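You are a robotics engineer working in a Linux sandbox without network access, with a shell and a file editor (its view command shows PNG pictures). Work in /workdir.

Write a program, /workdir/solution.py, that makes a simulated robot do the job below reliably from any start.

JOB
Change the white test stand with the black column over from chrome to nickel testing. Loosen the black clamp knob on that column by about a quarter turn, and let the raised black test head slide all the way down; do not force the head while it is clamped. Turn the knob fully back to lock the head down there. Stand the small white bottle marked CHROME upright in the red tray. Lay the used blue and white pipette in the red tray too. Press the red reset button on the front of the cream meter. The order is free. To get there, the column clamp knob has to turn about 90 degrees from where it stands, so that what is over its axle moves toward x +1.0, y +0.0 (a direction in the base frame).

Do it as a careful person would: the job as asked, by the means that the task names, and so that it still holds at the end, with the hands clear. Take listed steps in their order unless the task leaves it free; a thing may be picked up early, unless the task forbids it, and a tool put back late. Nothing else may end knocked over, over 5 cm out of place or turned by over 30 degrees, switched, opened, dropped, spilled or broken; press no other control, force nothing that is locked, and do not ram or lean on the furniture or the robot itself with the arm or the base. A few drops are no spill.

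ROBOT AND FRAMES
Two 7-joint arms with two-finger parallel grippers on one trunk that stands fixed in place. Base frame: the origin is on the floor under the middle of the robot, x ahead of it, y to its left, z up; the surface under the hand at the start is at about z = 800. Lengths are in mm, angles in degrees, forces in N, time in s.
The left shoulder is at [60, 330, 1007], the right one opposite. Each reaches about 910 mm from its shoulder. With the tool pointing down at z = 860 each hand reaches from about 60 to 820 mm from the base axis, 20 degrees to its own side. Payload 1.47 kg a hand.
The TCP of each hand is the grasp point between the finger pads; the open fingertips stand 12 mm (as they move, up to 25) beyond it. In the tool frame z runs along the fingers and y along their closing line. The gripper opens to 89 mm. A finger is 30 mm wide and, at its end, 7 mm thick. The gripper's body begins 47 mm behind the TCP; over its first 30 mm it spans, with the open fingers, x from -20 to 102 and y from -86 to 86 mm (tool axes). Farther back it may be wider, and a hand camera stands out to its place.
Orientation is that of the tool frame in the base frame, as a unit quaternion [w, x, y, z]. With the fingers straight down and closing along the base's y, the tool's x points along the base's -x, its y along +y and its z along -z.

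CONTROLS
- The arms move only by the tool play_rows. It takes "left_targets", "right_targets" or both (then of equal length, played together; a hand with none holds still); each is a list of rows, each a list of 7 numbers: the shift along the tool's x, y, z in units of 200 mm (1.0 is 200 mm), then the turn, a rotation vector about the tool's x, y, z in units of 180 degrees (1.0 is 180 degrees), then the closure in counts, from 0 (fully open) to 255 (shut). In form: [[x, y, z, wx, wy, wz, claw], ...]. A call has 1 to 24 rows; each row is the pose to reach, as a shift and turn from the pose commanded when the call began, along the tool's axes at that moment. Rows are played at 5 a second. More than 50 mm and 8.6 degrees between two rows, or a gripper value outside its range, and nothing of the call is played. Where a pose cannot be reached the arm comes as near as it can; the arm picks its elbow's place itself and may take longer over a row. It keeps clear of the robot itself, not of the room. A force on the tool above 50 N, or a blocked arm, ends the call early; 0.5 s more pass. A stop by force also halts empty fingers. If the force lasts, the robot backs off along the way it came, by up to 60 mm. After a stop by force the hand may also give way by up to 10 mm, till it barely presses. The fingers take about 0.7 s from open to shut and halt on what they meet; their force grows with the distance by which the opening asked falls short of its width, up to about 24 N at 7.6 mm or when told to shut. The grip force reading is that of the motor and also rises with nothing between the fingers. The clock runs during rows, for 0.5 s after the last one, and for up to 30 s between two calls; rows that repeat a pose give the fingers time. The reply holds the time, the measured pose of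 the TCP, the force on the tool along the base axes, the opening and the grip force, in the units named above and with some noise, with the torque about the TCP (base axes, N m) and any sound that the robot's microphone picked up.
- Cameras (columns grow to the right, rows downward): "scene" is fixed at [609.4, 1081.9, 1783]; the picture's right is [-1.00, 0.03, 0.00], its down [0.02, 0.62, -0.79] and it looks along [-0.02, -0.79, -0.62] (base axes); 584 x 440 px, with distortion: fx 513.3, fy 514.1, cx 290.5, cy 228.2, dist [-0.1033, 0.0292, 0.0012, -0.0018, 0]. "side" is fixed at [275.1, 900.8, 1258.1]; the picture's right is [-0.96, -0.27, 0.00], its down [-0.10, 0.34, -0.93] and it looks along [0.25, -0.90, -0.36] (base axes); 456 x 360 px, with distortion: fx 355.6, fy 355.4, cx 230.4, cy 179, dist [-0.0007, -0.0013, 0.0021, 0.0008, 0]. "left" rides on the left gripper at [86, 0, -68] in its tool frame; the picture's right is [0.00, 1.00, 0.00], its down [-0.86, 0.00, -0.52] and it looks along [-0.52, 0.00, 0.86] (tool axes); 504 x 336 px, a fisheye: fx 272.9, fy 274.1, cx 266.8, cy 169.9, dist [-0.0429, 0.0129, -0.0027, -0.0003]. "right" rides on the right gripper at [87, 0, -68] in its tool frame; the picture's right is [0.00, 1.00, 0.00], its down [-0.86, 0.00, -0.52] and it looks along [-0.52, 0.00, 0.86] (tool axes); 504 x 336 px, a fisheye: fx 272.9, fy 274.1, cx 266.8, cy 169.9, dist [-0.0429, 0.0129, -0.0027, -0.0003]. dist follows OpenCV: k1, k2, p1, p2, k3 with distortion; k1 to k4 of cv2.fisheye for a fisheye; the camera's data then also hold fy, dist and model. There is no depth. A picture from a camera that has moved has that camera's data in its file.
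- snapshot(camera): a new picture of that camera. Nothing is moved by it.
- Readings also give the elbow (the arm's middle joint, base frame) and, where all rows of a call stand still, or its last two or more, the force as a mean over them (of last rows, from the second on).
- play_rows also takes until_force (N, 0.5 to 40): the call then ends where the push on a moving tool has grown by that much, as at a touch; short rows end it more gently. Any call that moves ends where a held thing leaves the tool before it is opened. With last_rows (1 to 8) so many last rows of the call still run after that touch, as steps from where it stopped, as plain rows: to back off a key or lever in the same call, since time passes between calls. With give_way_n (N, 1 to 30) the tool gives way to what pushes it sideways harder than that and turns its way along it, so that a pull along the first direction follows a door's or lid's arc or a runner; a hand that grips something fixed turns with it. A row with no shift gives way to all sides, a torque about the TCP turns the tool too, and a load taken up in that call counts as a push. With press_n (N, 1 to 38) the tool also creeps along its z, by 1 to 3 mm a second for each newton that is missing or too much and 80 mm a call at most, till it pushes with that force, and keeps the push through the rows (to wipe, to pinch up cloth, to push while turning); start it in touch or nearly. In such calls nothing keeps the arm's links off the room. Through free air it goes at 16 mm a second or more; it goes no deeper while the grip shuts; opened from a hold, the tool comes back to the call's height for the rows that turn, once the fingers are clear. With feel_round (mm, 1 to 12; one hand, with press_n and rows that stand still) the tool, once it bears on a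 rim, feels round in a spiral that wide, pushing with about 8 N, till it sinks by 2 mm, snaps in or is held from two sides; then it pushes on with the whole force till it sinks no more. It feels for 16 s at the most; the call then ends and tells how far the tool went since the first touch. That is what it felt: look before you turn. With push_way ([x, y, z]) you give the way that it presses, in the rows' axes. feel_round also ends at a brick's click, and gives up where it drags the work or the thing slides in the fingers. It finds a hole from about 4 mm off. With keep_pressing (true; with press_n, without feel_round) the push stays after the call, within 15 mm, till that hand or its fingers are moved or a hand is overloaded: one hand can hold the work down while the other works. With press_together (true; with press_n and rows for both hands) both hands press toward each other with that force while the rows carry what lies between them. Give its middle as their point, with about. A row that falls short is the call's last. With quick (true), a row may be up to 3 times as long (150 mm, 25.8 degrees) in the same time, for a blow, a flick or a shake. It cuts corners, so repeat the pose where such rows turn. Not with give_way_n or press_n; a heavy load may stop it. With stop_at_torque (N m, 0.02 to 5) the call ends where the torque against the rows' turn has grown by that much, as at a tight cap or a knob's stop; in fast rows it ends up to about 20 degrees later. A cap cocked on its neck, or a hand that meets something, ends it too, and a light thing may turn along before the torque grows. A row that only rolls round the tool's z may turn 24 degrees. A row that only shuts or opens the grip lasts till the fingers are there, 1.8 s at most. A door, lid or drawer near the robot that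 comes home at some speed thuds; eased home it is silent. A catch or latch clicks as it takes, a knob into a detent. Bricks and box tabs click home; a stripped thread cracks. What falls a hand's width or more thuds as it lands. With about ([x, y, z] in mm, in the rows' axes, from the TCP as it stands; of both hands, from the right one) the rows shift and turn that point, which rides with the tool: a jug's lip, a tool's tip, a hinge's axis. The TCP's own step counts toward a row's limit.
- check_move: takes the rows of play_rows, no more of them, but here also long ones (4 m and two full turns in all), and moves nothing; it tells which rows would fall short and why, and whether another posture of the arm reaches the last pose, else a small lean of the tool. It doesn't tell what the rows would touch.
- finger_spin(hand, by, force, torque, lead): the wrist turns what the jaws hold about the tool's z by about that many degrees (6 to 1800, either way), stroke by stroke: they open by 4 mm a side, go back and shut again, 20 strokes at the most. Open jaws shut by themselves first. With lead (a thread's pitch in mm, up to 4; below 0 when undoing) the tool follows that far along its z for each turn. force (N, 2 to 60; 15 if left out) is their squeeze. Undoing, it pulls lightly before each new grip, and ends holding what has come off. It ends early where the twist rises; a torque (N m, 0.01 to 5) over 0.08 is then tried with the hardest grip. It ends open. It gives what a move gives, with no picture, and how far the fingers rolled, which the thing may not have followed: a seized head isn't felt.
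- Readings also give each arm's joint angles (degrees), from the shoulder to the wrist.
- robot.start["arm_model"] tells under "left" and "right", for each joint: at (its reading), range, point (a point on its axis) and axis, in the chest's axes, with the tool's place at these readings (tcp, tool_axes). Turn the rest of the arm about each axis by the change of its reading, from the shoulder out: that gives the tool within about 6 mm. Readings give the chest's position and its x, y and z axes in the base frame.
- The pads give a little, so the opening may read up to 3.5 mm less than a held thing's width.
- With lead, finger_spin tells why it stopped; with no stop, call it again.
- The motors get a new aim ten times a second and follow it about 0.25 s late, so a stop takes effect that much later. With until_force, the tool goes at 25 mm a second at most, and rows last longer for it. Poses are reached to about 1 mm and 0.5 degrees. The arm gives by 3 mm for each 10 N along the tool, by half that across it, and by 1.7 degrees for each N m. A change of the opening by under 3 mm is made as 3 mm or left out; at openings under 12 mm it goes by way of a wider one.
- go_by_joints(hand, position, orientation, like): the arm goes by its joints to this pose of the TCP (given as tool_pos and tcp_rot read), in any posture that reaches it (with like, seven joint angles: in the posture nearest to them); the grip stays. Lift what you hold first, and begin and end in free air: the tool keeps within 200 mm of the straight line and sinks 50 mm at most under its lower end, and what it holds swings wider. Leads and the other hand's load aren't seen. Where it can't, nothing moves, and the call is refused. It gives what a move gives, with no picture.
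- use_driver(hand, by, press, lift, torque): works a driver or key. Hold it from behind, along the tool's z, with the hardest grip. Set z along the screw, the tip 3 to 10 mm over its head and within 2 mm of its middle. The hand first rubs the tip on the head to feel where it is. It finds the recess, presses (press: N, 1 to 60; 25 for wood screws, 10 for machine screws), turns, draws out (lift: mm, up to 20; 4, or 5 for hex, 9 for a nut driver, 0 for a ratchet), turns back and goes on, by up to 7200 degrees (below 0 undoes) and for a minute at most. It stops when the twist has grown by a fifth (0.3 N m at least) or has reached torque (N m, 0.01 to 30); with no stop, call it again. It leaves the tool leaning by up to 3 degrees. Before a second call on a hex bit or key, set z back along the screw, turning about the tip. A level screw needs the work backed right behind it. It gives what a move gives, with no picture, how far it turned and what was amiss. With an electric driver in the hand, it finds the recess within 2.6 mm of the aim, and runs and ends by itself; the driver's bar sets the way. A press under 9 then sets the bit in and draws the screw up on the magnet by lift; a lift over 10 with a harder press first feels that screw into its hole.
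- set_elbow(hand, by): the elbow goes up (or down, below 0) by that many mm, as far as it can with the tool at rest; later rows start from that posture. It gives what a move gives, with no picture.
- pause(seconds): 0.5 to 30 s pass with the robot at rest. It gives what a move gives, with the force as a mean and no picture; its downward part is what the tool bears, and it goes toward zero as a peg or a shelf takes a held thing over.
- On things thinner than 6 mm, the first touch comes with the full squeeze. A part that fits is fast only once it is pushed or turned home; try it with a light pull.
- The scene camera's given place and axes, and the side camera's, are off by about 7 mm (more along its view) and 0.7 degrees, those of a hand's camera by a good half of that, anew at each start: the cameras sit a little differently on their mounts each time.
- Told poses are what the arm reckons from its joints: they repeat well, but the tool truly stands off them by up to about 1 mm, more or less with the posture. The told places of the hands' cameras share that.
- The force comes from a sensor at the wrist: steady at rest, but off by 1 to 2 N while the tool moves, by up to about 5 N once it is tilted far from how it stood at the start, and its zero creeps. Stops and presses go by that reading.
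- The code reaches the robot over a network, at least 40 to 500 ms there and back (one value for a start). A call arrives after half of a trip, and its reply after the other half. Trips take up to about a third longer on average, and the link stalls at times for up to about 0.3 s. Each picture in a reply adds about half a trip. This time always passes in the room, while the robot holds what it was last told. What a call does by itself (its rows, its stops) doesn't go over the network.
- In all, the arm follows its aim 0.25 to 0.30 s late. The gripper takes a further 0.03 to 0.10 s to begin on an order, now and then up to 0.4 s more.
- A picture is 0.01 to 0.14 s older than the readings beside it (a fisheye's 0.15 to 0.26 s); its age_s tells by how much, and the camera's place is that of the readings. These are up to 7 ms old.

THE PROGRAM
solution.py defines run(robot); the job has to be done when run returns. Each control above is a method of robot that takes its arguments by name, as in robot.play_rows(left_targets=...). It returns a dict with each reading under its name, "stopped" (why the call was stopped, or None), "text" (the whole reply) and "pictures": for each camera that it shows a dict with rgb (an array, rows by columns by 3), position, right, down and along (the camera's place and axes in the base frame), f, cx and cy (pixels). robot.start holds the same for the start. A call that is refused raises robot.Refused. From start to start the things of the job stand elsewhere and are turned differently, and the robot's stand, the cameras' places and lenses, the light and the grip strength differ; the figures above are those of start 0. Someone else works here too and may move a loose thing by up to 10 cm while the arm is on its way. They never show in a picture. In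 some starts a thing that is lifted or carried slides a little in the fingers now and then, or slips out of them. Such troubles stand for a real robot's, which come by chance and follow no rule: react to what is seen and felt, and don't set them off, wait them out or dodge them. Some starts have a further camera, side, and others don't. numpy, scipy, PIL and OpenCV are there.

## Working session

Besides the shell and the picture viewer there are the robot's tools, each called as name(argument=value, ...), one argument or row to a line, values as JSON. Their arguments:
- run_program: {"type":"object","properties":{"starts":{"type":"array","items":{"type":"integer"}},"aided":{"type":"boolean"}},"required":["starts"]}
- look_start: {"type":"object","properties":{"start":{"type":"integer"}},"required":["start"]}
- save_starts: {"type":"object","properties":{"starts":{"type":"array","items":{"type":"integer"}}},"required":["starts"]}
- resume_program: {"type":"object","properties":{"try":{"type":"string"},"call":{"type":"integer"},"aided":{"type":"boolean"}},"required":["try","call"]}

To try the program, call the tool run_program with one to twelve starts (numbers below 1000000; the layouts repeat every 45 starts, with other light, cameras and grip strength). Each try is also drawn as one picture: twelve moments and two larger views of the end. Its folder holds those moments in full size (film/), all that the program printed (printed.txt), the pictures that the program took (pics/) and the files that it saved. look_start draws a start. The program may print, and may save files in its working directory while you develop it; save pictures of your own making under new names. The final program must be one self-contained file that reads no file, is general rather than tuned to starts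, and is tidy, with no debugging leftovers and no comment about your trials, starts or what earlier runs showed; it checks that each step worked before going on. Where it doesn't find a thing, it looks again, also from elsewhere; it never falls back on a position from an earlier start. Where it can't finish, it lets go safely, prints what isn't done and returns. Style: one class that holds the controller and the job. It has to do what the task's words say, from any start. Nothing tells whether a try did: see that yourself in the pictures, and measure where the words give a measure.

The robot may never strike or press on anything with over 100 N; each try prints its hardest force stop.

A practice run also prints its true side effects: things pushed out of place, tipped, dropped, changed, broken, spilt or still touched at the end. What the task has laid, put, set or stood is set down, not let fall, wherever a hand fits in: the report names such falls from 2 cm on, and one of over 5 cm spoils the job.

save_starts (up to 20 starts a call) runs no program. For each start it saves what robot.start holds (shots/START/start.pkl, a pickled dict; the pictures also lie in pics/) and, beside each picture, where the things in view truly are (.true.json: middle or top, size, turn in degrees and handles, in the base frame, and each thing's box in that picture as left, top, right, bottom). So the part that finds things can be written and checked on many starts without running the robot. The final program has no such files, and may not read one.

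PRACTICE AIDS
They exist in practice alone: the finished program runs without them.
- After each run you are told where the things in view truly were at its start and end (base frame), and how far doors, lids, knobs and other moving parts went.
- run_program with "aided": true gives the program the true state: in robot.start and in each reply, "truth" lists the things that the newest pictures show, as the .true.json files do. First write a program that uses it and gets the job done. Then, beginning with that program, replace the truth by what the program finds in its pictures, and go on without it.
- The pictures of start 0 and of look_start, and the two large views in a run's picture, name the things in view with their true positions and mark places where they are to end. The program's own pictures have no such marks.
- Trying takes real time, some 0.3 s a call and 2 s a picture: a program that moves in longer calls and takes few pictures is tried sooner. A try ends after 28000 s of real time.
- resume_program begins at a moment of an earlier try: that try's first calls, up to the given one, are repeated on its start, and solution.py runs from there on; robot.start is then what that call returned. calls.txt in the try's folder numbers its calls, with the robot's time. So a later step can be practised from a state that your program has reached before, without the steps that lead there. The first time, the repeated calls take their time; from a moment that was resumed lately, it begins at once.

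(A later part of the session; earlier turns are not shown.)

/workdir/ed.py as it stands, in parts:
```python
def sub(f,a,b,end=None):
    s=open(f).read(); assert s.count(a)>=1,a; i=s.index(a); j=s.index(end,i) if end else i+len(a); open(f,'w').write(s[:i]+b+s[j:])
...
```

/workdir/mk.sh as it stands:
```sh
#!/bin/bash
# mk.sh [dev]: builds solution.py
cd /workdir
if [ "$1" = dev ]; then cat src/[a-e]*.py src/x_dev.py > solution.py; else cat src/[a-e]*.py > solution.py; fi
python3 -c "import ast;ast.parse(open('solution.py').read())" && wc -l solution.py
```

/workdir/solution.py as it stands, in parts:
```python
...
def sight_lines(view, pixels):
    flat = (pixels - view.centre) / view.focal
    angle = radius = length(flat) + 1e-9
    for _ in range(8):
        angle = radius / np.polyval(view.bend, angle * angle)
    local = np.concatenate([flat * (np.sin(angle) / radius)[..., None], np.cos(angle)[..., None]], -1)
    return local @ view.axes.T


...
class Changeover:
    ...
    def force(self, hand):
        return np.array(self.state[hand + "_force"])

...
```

```bash
cd /workdir && cat src/c_vision.py; ls runs/028_start131/; ls runs/028_start131/pics | head -30
```

```text
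# ---------------------------------------------------------------- shapes

def box(low, high):
    return grid(*zip(low, high)).astype(float)


def lathe(axis, *stations, origin=(0, 0, 0)):
    """Points on the rings of a round part; stations are (distance along the axis, radius)."""
    ring = np.roll(heading(np.arange(0, 360, 10.0)), np.argmax(axis) + 1, 1)
    return np.vstack([np.add(origin, distance * axis) + radius * ring for distance, radius in stations])


def probes(*groups):
    """Weighted points (x, y, z, weight) from groups of (total weight, xs, ys, zs)."""
    return np.vstack([np.c_[grid(*axes), np.full(len(grid(*axes)), weight / len(grid(*axes)))]
                      for weight, *axes in groups])


def model(tone, *parts, **more):
    """What is known of a thing, round its site (x, y, z, yaw, pitch).

    parts: convex sets of points that stand out in its tone; probes: where that tone (or the hint's) is expected
    and where it is not; rests: the heights and pitches that it may rest at; reach: how far a fit searches;
    least: the poorest fit that counts; sure: a fit that needs no further search; bulk: the room it takes.
    For a thing to carry: balls that cover it, the widths it may be gripped at, the opening for coming at it,
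    how far it may sag unnoticed, and groups of holds (the tool's poses on it), the plainest group first."""
    return SimpleNamespace(**{
        "tone": tone, "hint": tone, "parts": parts, "hiders": (), "rests": [(0, 0)], "slack": 0.0, "balls": (), **more})


def variant(thing, **changes):
    return SimpleNamespace(**{**vars(thing), **changes})


def leaning(hold, lean, rise=0.0):
    """The same grip on the pipette, rolled round its barrel till the hand leans by this much."""
    roll = turn(X, lean - np.degrees(np.arcsin(hold[1][1, 2])))
    return (11 + rise) * Z + roll @ (hold[0] - 11 * Z), roll @ hold[1]


def pipette_holds(*leans, alongs=(0, -22, 16)):
    return [leaning((np.array([along, 0, 27.5 + 0.2 * abs(lean)]), facing(yaw)), lean)
            for along in alongs for lean in leans for yaw in (0, 180)]


BOTTLE = model(
    "white", lathe(Z, (0, 20), (3, 22), (56, 22), (62, 21), (70, 17), (79, 10)), lathe(Z, (79, 12), (97, 12)),
    probes=probes((0.5, [-8, 8], [-8, 8], [20, 50]), (-0.25, [-36, 36], [-12, 12], [20, 50]),
                  (-0.25, [-12, 12], [-36, 36], [20, 50]),
                  (0.5, [0], [0], [90]), (-0.5, [-20, 20], [-20, 20], [90])),
    yaws=[0], guesses=8, reach=(10, 10, 0, 0, 0), least=0.33, sure=0.33,
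    balls=np.array([(0, 0, 24, 22), (0, 0, 56, 22), (0, 0, 85, 12)]
                   + [(*point, 8) for point in lathe(Z, (8, 14))[::4]]),
    widths=(20, 48), narrowest_body=38, top=97, opening=70, sag=26, free_yaws=range(0, 360, 20), twist_step=20,
    holds=[[(55 * Z, facing(yaw, -tilt)) for yaw in range(0, 360, 20)] for tilt in (0, 15, 30, 40, 55, 70)])
FALLEN_BOTTLE = variant(
    BOTTLE, probes=probes((1, [10, 30, 50], [-12, 12], [2]), (-0.8, [10, 30, 50], [-36, 36], [2]),
                          (0.5, [88], [0], [2]), (-0.5, [88], [-24, 24], [2]), (-0.4, [-16, 112], [0], [2])),
    rests=[(22, 90)], yaws=np.arange(0, 360, 10), guesses=6, reach=(10, 10, 0, 10, 0), least=0.4, sure=0.4,
    opening=54, holds=[[(turn(Z, lean) @ (-7, 0, along), facing(lean, tilt) @ turn(Z, roll))
                        for lean in (0, 14, -14, 28, -28) for along in (48, 32)]
                       for tilt, roll in ((55, 180), (35, 0), (65, 180), (45, 0), (76, 180), (90, 0), (90, 180))])
PIPETTE = model(
    "blue", lathe(X, (-43, 7), (-39, 10), (40, 10), origin=(0, 0, 11)),
    hiders=(box((41, -17, 1), (55, 17, 22)), lathe(X, (-70, 6), (-44, 7), origin=(0, 0, 11))),
    probes=probes((1, [-36, -24, 24, 36], [-4, 4], [12]), (-0.5, [-30, 0, 30], [-24, 24], [12]),
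                  (-0.5, [-72, 72], [0], [12])),
    yaws=np.arange(0, 180, 10), guesses=3, reach=(10, 10, 0, 10, 0), least=0.45, sure=0.62, slack=1.5,
    balls=np.array([(x, 0, 11, 4 if x < -75 else 17 if x == 48 else 11) for x in range(-147, 90, 15)]),
    widths=(16, 25), opening=30, sag=12, free_yaws=(0,), twist_step=130,
    holds=[pipette_holds(0, alongs=[0]), pipette_holds(0)] + [pipette_holds(lean, -lean) for lean in (10, 18, 26)])
PROPPED_PIPETTE = variant(PIPETTE, rests=[(z, 0) for z in (12, 28, 44, 60)], reach=(10, 10, 12, 10, 24))
COLLAR_END = np.vstack([grid(range(36, 63, 3), [-14, 14], [18]), grid(range(-72, -59, 4), [-1, 1], [14])])
TRAY = model(
    "red", np.vstack([box((-135, -100, 60), (135, 100, 60)), box((-130, -95, 1), (130, 95, 1))]),
    probes=probes((1, [-120, -60, 0, 60, 120], [-84, 0, 84], [30]), (-0.5, [-152, 152], [-80, 0, 80], [30]),
                  (-0.5, [-110, 0, 110], [-116, 116], [30])),
    yaws=np.arange(0, 180, 6), guesses=3, reach=(24, 24, 0, 8, 0), least=0.55, sure=0.8, slack=3.0,
    inside=(128, 93), floor=4,
    bulk=[((-135, y - 3, 0), (135, y + 3, 60)) for y in (-97, 97)]
    + [((x - 3, -100, 0), (x + 3, 100, 60)) for x in (-132, 132)])
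METER = model(
    "teal", np.array([(0.13 * (z - 59), y, z) for y in (-42, 218) for z in (43.5, 93)]),
    probes=probes((1, [0], np.arange(-40, 220, 16), [50, 68, 86]), (-0.4, [0], [-58, 234], [50, 68, 86]),
                  (-0.6, [-40, 40], [0, 90, 180], [68])),
    yaws=np.arange(-20, 21, 4), guesses=3, reach=(14, 14, 0, 5, 0), least=0.28, sure=0.4,
    bulk=[((-10, -55, 0), (255, 232, 76)), ((-2, -55, 0), (255, 232, 104))])
BUTTON = model("red", lathe(X, (0, 3.7), (4, 3.7)), reach=(0, 8, 8, 0, 0), least=0.25, on_meter=(-7, 0, 60.2))
# The stand's site is on the bench under its knob.  Its bulk is its plate, the spanner
# on it, its head, and the beakers and the tall press that stand beside it.
STAND = model(
    "white", box((-235, -140, 26), (20, 94, 36)), hint="dark",
    probes=probes((1, [0], [-31], [87, 147, 207, 267]), (-0.5, [0], [-55, -7], [87, 147, 267]),
                  (1, [-140, -110], [-104, -76], [207]), (-1, [-125], [-140, -28], [207]), (-0.5, [0], [20], [207])),
    yaws=[-12, 0, 12], guesses=2, reach=(48, 48, 0, 14, 0), least=0.3, sure=0.42, knob_heights=(207, 115),
    bulk=[((-239, -146, 0), (24, 94, 38)), ((-191, -176, 0), (-136, 84, 65)),
          ((-186, -116, 45), (24, 9, 295)),
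          ((-346, -303, 0), (-281, -181, 63)), ((-496, -696, 0), (49, -468, 760))])
HEAD = model(
    "dark", lathe(Y, (-4.5, 10), (2.5, 10)), box((-19.5, -50, -22), (18.5, -14, 18.5)),
    lathe(Z, (-75, 6.5), (85, 6.5), origin=(0, -31, 0)), box((-120, -56, -8), (0, -53, 9)),
    lathe(Y, (-115, 31), (-66, 31), origin=(-125.5, 0, 21)), reach=(12, 12, 12, 4, 0), least=0.55, weight=4.0)
# Each thing as it should stand, then as it may have fallen.
THINGS = {"stand": [STAND], "meter": [METER], "tray": [TRAY], "pipette": [PIPETTE, PROPPED_PIPETTE],
          "other bottle": [BOTTLE], "bottle": [BOTTLE, FALLEN_BOTTLE]}
LOOSE_THINGS = ["tray", "pipette", "other bottle", "bottle"]


# ---------------------------------------------------------------- finding things

def colour_logs(rgb):
    """Log of red over green, of blue over green and of green."""
    red, green, blue = cv2.split(np.log(cv2.GaussianBlur(rgb, (0, 0), 0.7) + 6))
    return red - green, blue - green, green


def bench_colour(views):
    """The bench top's colour as one camera sees it."""
    spots = grid(np.arange(350, 520, 8), np.arange(-500, 500, 8), [BENCH])
    logs = np.hstack([[sample(log, project(view, spots)) for log in colour_logs(view.rgb)] for view in views])
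    return np.median(logs[:, np.abs(logs[0]) < 0.4], 1)


def tones(view, bench):
    """Pictures of how much each pixel has of each tone; blank behind the hand."""
    warm, cool, light = (log - usual for log, usual in zip(colour_logs(view.rgb), bench))
    pale = (warm < 0.25) & (np.abs(cool) < 0.15) & (light > -1.2)
    maps = {"white": np.where(pale, np.clip(warm / 0.08, -0.3, 1.5), 0),
            "red": np.clip((warm + np.minimum(cool + 0.25, 0) - 0.15) / 0.65, 0, 1),
            "blue": np.clip((cool - 0.05) / 0.25, 0, 1) * (warm < 0.05),
            "teal": np.clip((-warm - 0.1) / 0.3, 0, 1),
            "dark": -light, "bright in red": warm + light}
    hidden = behind_hand(view)
    return {name: np.where(hidden, np.nan, tone).astype(np.float32) for name, tone in maps.items()}


def site_at(place, yaw=0.0, pitch=0.0):
    return np.r_[place, yaw, pitch].astype(float)


def attitude(site):
    return turn(Z, site[3]) @ turn(Y, site[4])


def on_site(points, site):
    return site[:3] + points @ attitude(site).T


def likely_sites(views, thing):
    """The sites over the bench where the thing's probes meet its tone best."""
    cell = 4.0
    xs, ys = np.arange(60, 1060, cell), np.arange(-760, 800, cell)
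    ways, layers = [(z, yaw, pitch) for z, pitch in thing.rests for yaw in thing.yaws], {}
    for height in {z + probe[2] for z, _ in thing.rests for probe in thing.probes}:
        spots = grid(xs, ys, [BENCH + height])
        seen = np.array([sample(view.tones[thing.hint], project(view, spots)) for view in views])
        votes = np.maximum(np.isfinite(seen).sum(0), min(len(views), 2))
        layers[height] = (np.nansum(seen, 0) / votes).reshape(len(xs), len(ys)).astype(np.float32)
    scores = np.zeros((len(ways), len(xs), len(ys)), np.float32)
    for score, (z, yaw, _) in zip(scores, ways):
        for x, y, height, weight in thing.probes:
            cells = np.rint(turn(Z, yaw)[:2, :2] @ (x, y) / cell).astype(int)
            score += weight * np.roll(layers[z + height], -cells, (0, 1))
    scores[:, (xs < 230) | (xs > 930)] = scores[:, :, (ys < -640) | (ys > 660)] = -9
    sites = []
    for _ in range(thing.guesses):
        k, i, j = np.unravel_index(scores.argmax(), scores.shape)
        sites.append(site_at((xs[i], ys[j], BENCH + ways[k][0]), *ways[k][1:]))
        parallel = [abs(np.sin(np.radians(yaw - ways[k][1]))) < 0.3 for _, yaw, _ in ways]
        scores[np.logical_and.outer(parallel, np.hypot(xs[:, None] - xs[i], ys - ys[j]) < 36)] = -9
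    return sites


def outline(view, parts, hiders=()):
    """Points on the outline of the parts as the view sees it, and its outward normals in the picture."""
    along = unit(np.vstack(parts).mean(0) - view.place)
    right = unit(np.cross(view.axes[:, 1], along))
    basis = np.column_stack([right, np.cross(along, right)])

    def flat(points):
        depth = np.maximum((points - view.place) @ along, 1)
        return (1000 * (points - view.place) @ basis / depth[:, None]).astype(np.float32)

    def rim(part):
        return part[cv2.convexHull(flat(part), returnPoints=False)[:, 0]]

    def outside(loop, points):
        return np.array([cv2.pointPolygonTest(flat(loop), spot.tolist(), True) < -2 for spot in flat(points)], bool)

    loops = [rim(part) for part in parts]
    spacing = sum(length(np.diff(loop, axis=0)).sum() for loop in loops) / 120
    points, ahead = [], []
    for loop in loops:
        closed = np.vstack([loop, loop[:1]])
        run = np.r_[0, np.cumsum(length(np.diff(closed, axis=0)))]
        marks = np.arange(spacing / 2, run[-1], spacing)
        here, next_to = (np.column_stack([np.interp(marks + d, run, c) for c in closed.T]) for d in (0, 0.2))
        free = np.ones(len(here), bool)
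        for other in loops:
            free &= other is loop or outside(other, here)
        for hider in hiders:
            free &= outside(rim(hider), here) | (length(here - view.place) < length(hider.mean(0) - view.place))
        points.append(here[free])
        ahead.append(next_to[free])
    points, ahead = np.vstack(points), np.vstack(ahead)
    return points, unit(project(view, ahead) - project(view, points) + 1e-9)[:, ::-1] * (1, -1)


def fit(views, thing, site):
    """The site at which the thing's outline lies on the edges of its tone, and how well, from 0 to 1.

    The thing's reach tells how far to search in each of the site's numbers; where it is 0 that number is kept."""
    site, reach = np.array(site, float), np.array(thing.reach, float)
    free = np.eye(5)[reach > 0]

    def outlines():
        for view in views:
            points, normals = outline(view, *([on_site(part, site) for part in parts]
                                              for parts in (thing.parts, thing.hiders)))
            shown = np.isfinite(sample(view.tones[thing.tone], project(view, points)))
            scale = view.focal[0] / length(points[shown] - view.place)
            yield view, view.tones[thing.tone], points[shown] - site[:3], normals[shown], scale

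    def pixels_of(view, points, changes):
        turns = Rotation.from_rotvec(changes[:, 3:] @ [Z, heading(site[3] + 90)], degrees=True).as_matrix()
        return project(view, points @ turns.swapaxes(1, 2) + (site + changes)[:, None, :3])

    def agreement(changes, slack):
        total, weight = np.zeros(len(changes)), 10.0
        for view, tone, points, normals, scale in outlines():
            pixels, gap = pixels_of(view, points, changes), normals * np.maximum(1.5, slack * scale)[:, None]
            contrast = np.clip(sample(tone, pixels - gap) - sample(tone, pixels + gap), -0.5, 1)
            total, weight = total + np.nan_to_num(contrast) @ scale, weight + scale.sum()
        return total / weight

    span = reach
    while span.max() > 5:
        changes = grid(*[np.linspace(-r, r, 7 if len(free) < 5 else 5) if r else [0] for r in span])
        site = site + changes[agreement(changes, span[:3].max() / 2.5).argmax()]
        span = span / 2
    for _ in range(4):
        slopes, misses, weights = [], [], []
        for view, tone, points, normals, scale in outlines():
            pixels, *nudged = pixels_of(view, points, np.vstack([np.zeros(5), free]))
            offsets, strength = edge_offsets(-tone, pixels, normals)
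            slopes.append(np.sum((nudged - pixels) * normals, -1).T)
            misses.append(offsets)
            weights.append(np.clip(strength, 0, 1))
        slopes, misses, weights = np.vstack(slopes), np.concatenate(misses), np.concatenate(weights)
        step = np.zeros(len(free))
        for _ in range(6):
            trust = slopes.T * weights / (1 + (slopes @ step - misses) ** 2)
            step = np.linalg.solve(trust @ slopes + 0.05 * np.eye(len(free)), trust @ misses)
        site = site + np.clip(step, -4, 4) @ free
    return site, agreement(np.zeros((1, 5)), thing.slack)[0]


def collar_ahead(views, site):
    """The pipette's site, turned so that its collar and plunger lie toward the yaw."""
    spots = on_site(np.vstack([COLLAR_END, COLLAR_END * (-1, 1, 1)]), site)
    shades = np.array([sample(view.tones["white"] - view.tones["dark"], project(view, spots)) for view in views])
    lighter_ahead = np.nansum(shades[:, :len(COLLAR_END)] - shades[:, len(COLLAR_END):]) > 0
    return site if lighter_ahead else site_at(site[:3], site[3] + 180, -site[4])


def tag_shows(views, site, rolls):
    """Whether a view shows the white tag on the pipette's barrel, at one of these angles round from its top."""
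    for view, roll in product(views, rolls):
        normals = np.array([turn(X, roll + more) @ Z for more in (-7, 0, 7)])
        faces = normals[normals @ unit((view.place - on_site(11 * Z, site)) @ attitude(site)) > 0.3]
        strips = [on_site(grid(xs, [0], [11]) + 10.3 * faces[:, None], site)
                  for xs in (range(-14, 18, 4), range(-35, -25, 3), range(25, 35, 3))]
        shades = [sample(view.tones["bright in red"], project(view, strip)) for strip in strips]
        tag, *ends = (shade[np.isfinite(shade)] for shade in shades)
        if min(map(len, [tag, *ends])) > 3 and tag.mean() - max(end.mean() for end in ends) > 0.35:
            return True
    return False


def balls_at(thing, site):
    return np.c_[on_site(thing.balls[:, :3], site), thing.balls[:, 3]]


def tool_at(site, hold):
    return on_site(hold[0], site), attitude(site) @ hold[1]


def alike(site, other):
    return length((site - other)[:3]) < 8 and np.abs(((site - other)[3:] + 180) % 360 - 180).max() < 6

calls.txt
events.txt
film
film.png
log.pkl
pics
printed.txt
solution.py
000_left.json
000_left.png
000_right.json
000_right.png
000_scene.json
000_scene.png
000_side.json
000_side.png
001_left.json
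001_left.png
002_right.json
002_right.png
012_left.json
012_left.png
016_left.json
016_left.png
019_left.json
019_left.png
026_right.json
026_right.png
028_right.json
028_right.png
032_right.json
032_right.png
035_right.json
035_right.png
045_left.json
045_left.png
048_left.json
048_left.png
```

View /workdir/runs/028_start131/film.png

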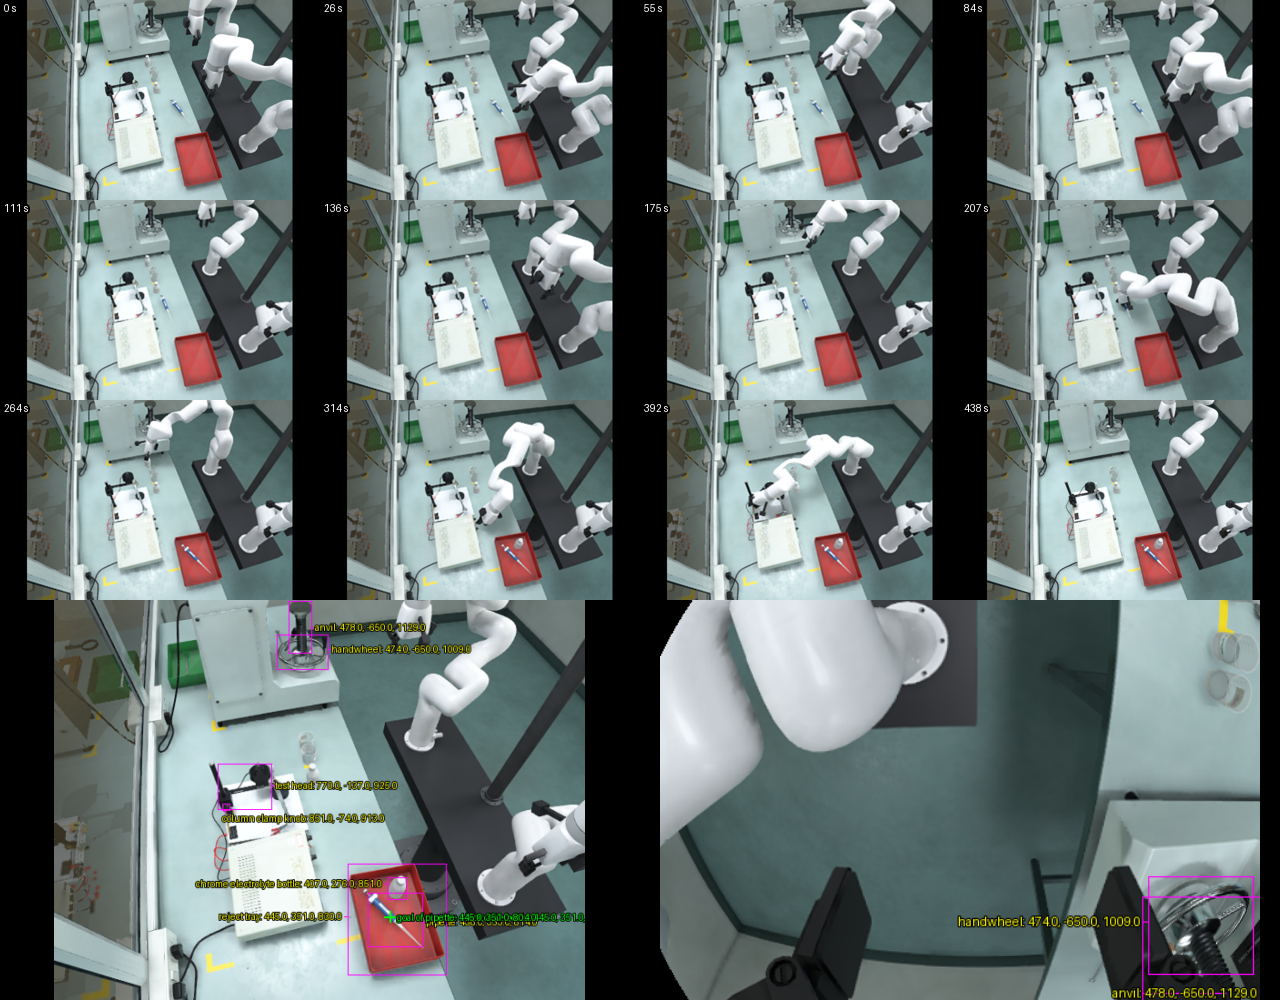

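```bash
cd /workdir && cat lg.py | head -30; cat ed.py; python lg.py runs/028_start131:11 2>&1 | tail -3
```

```text
from dv import *
def log(run):
    D=pickle.load(open(glob.glob(f'runs/*{run}/log.pkl')[-1] if '_' in str(run) else sorted(glob.glob(f'runs/*_start{run}/log.pkl'))[-1],'rb')); V=[]
    for d in D['views']:
        v=SimpleNamespace(**{'load':(),**d}); v.sites={k:np.r_[x,0][:5] for k,x in v.sites.items()}; v.rgb=v.rgb.astype(np.float32); v=mounted(v,D['mounts'][v.hand]); v.tones=tones(v,D['bench'][v.hand]); V.append(v)
    return V
if __name__=='__main__':
    ims=[]
    for a in sys.argv[1:]:
        r,ks=a.split(':'); V=log(r)
        for k in ks.split(','):
            i=int(k.rstrip('wrbtd')); v=V[i]; t={x[0]:x for x in v.tones}.get(k[-1])
            im=tone_im(v,t) if t else bgr(v); cv2.putText(im,f'{r}:{i} '+v.tag.split('/',2)[-1][-40:],(3,14),0,.45,(0,255,255),1); ims.append(im)
    cv2.imwrite('v/a.png',tile(ims,3))
def sub(f,a,b,end=None):
    s=open(f).read(); assert s.count(a)>=1,a; i=s.index(a); j=s.index(end,i) if end else i+len(a); open(f,'w').write(s[:i]+b+s[j:])
G,C,V,L,M,J=('src/'+n+'.py' for n in ('a_geom','b_calib','c_vision','c_xlabel','d_motion','e_job'))
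    D=pickle.load(open(glob.glob(f'runs/*{run}/log.pkl')[-1] if '_' in str(run) else sorted(glob.glob(f'runs/*_start{run}/log.pkl'))[-1],'rb')); V=[]
                       ~~~~~~~~~~~~~~~~~~~~~~~~~~~~~~~~~^^^^
IndexError: list index out of range
```

```bash
cd /workdir && python lg.py 131:10,11,11b 2>&1 | tail -3
```

```text
(no output)
```

View /workdir/v/a.png

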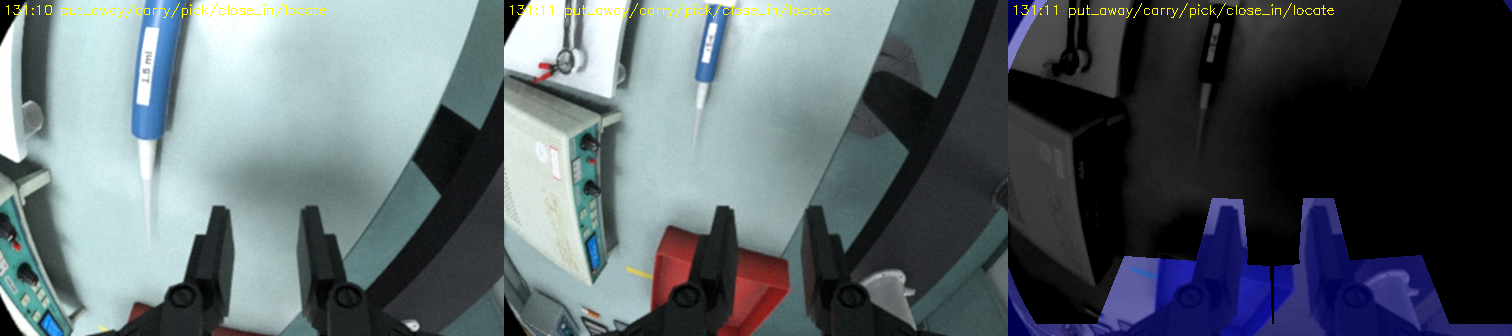

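```bash
cd /workdir && cp -r src src_v4 && python - <<'E'
from ed import *
sub(J,'''        for _ in range(8):
            if self.force("right")[2] > bearing''','''        for _ in range(25):
            if self.force("right")[2] > bearing''')
E
./mk.sh dev; python -c "import ast;ast.parse(open('solution.py').read())"; wc -l solution.py
```

```text
1476 solution.py
1476 solution.py
```

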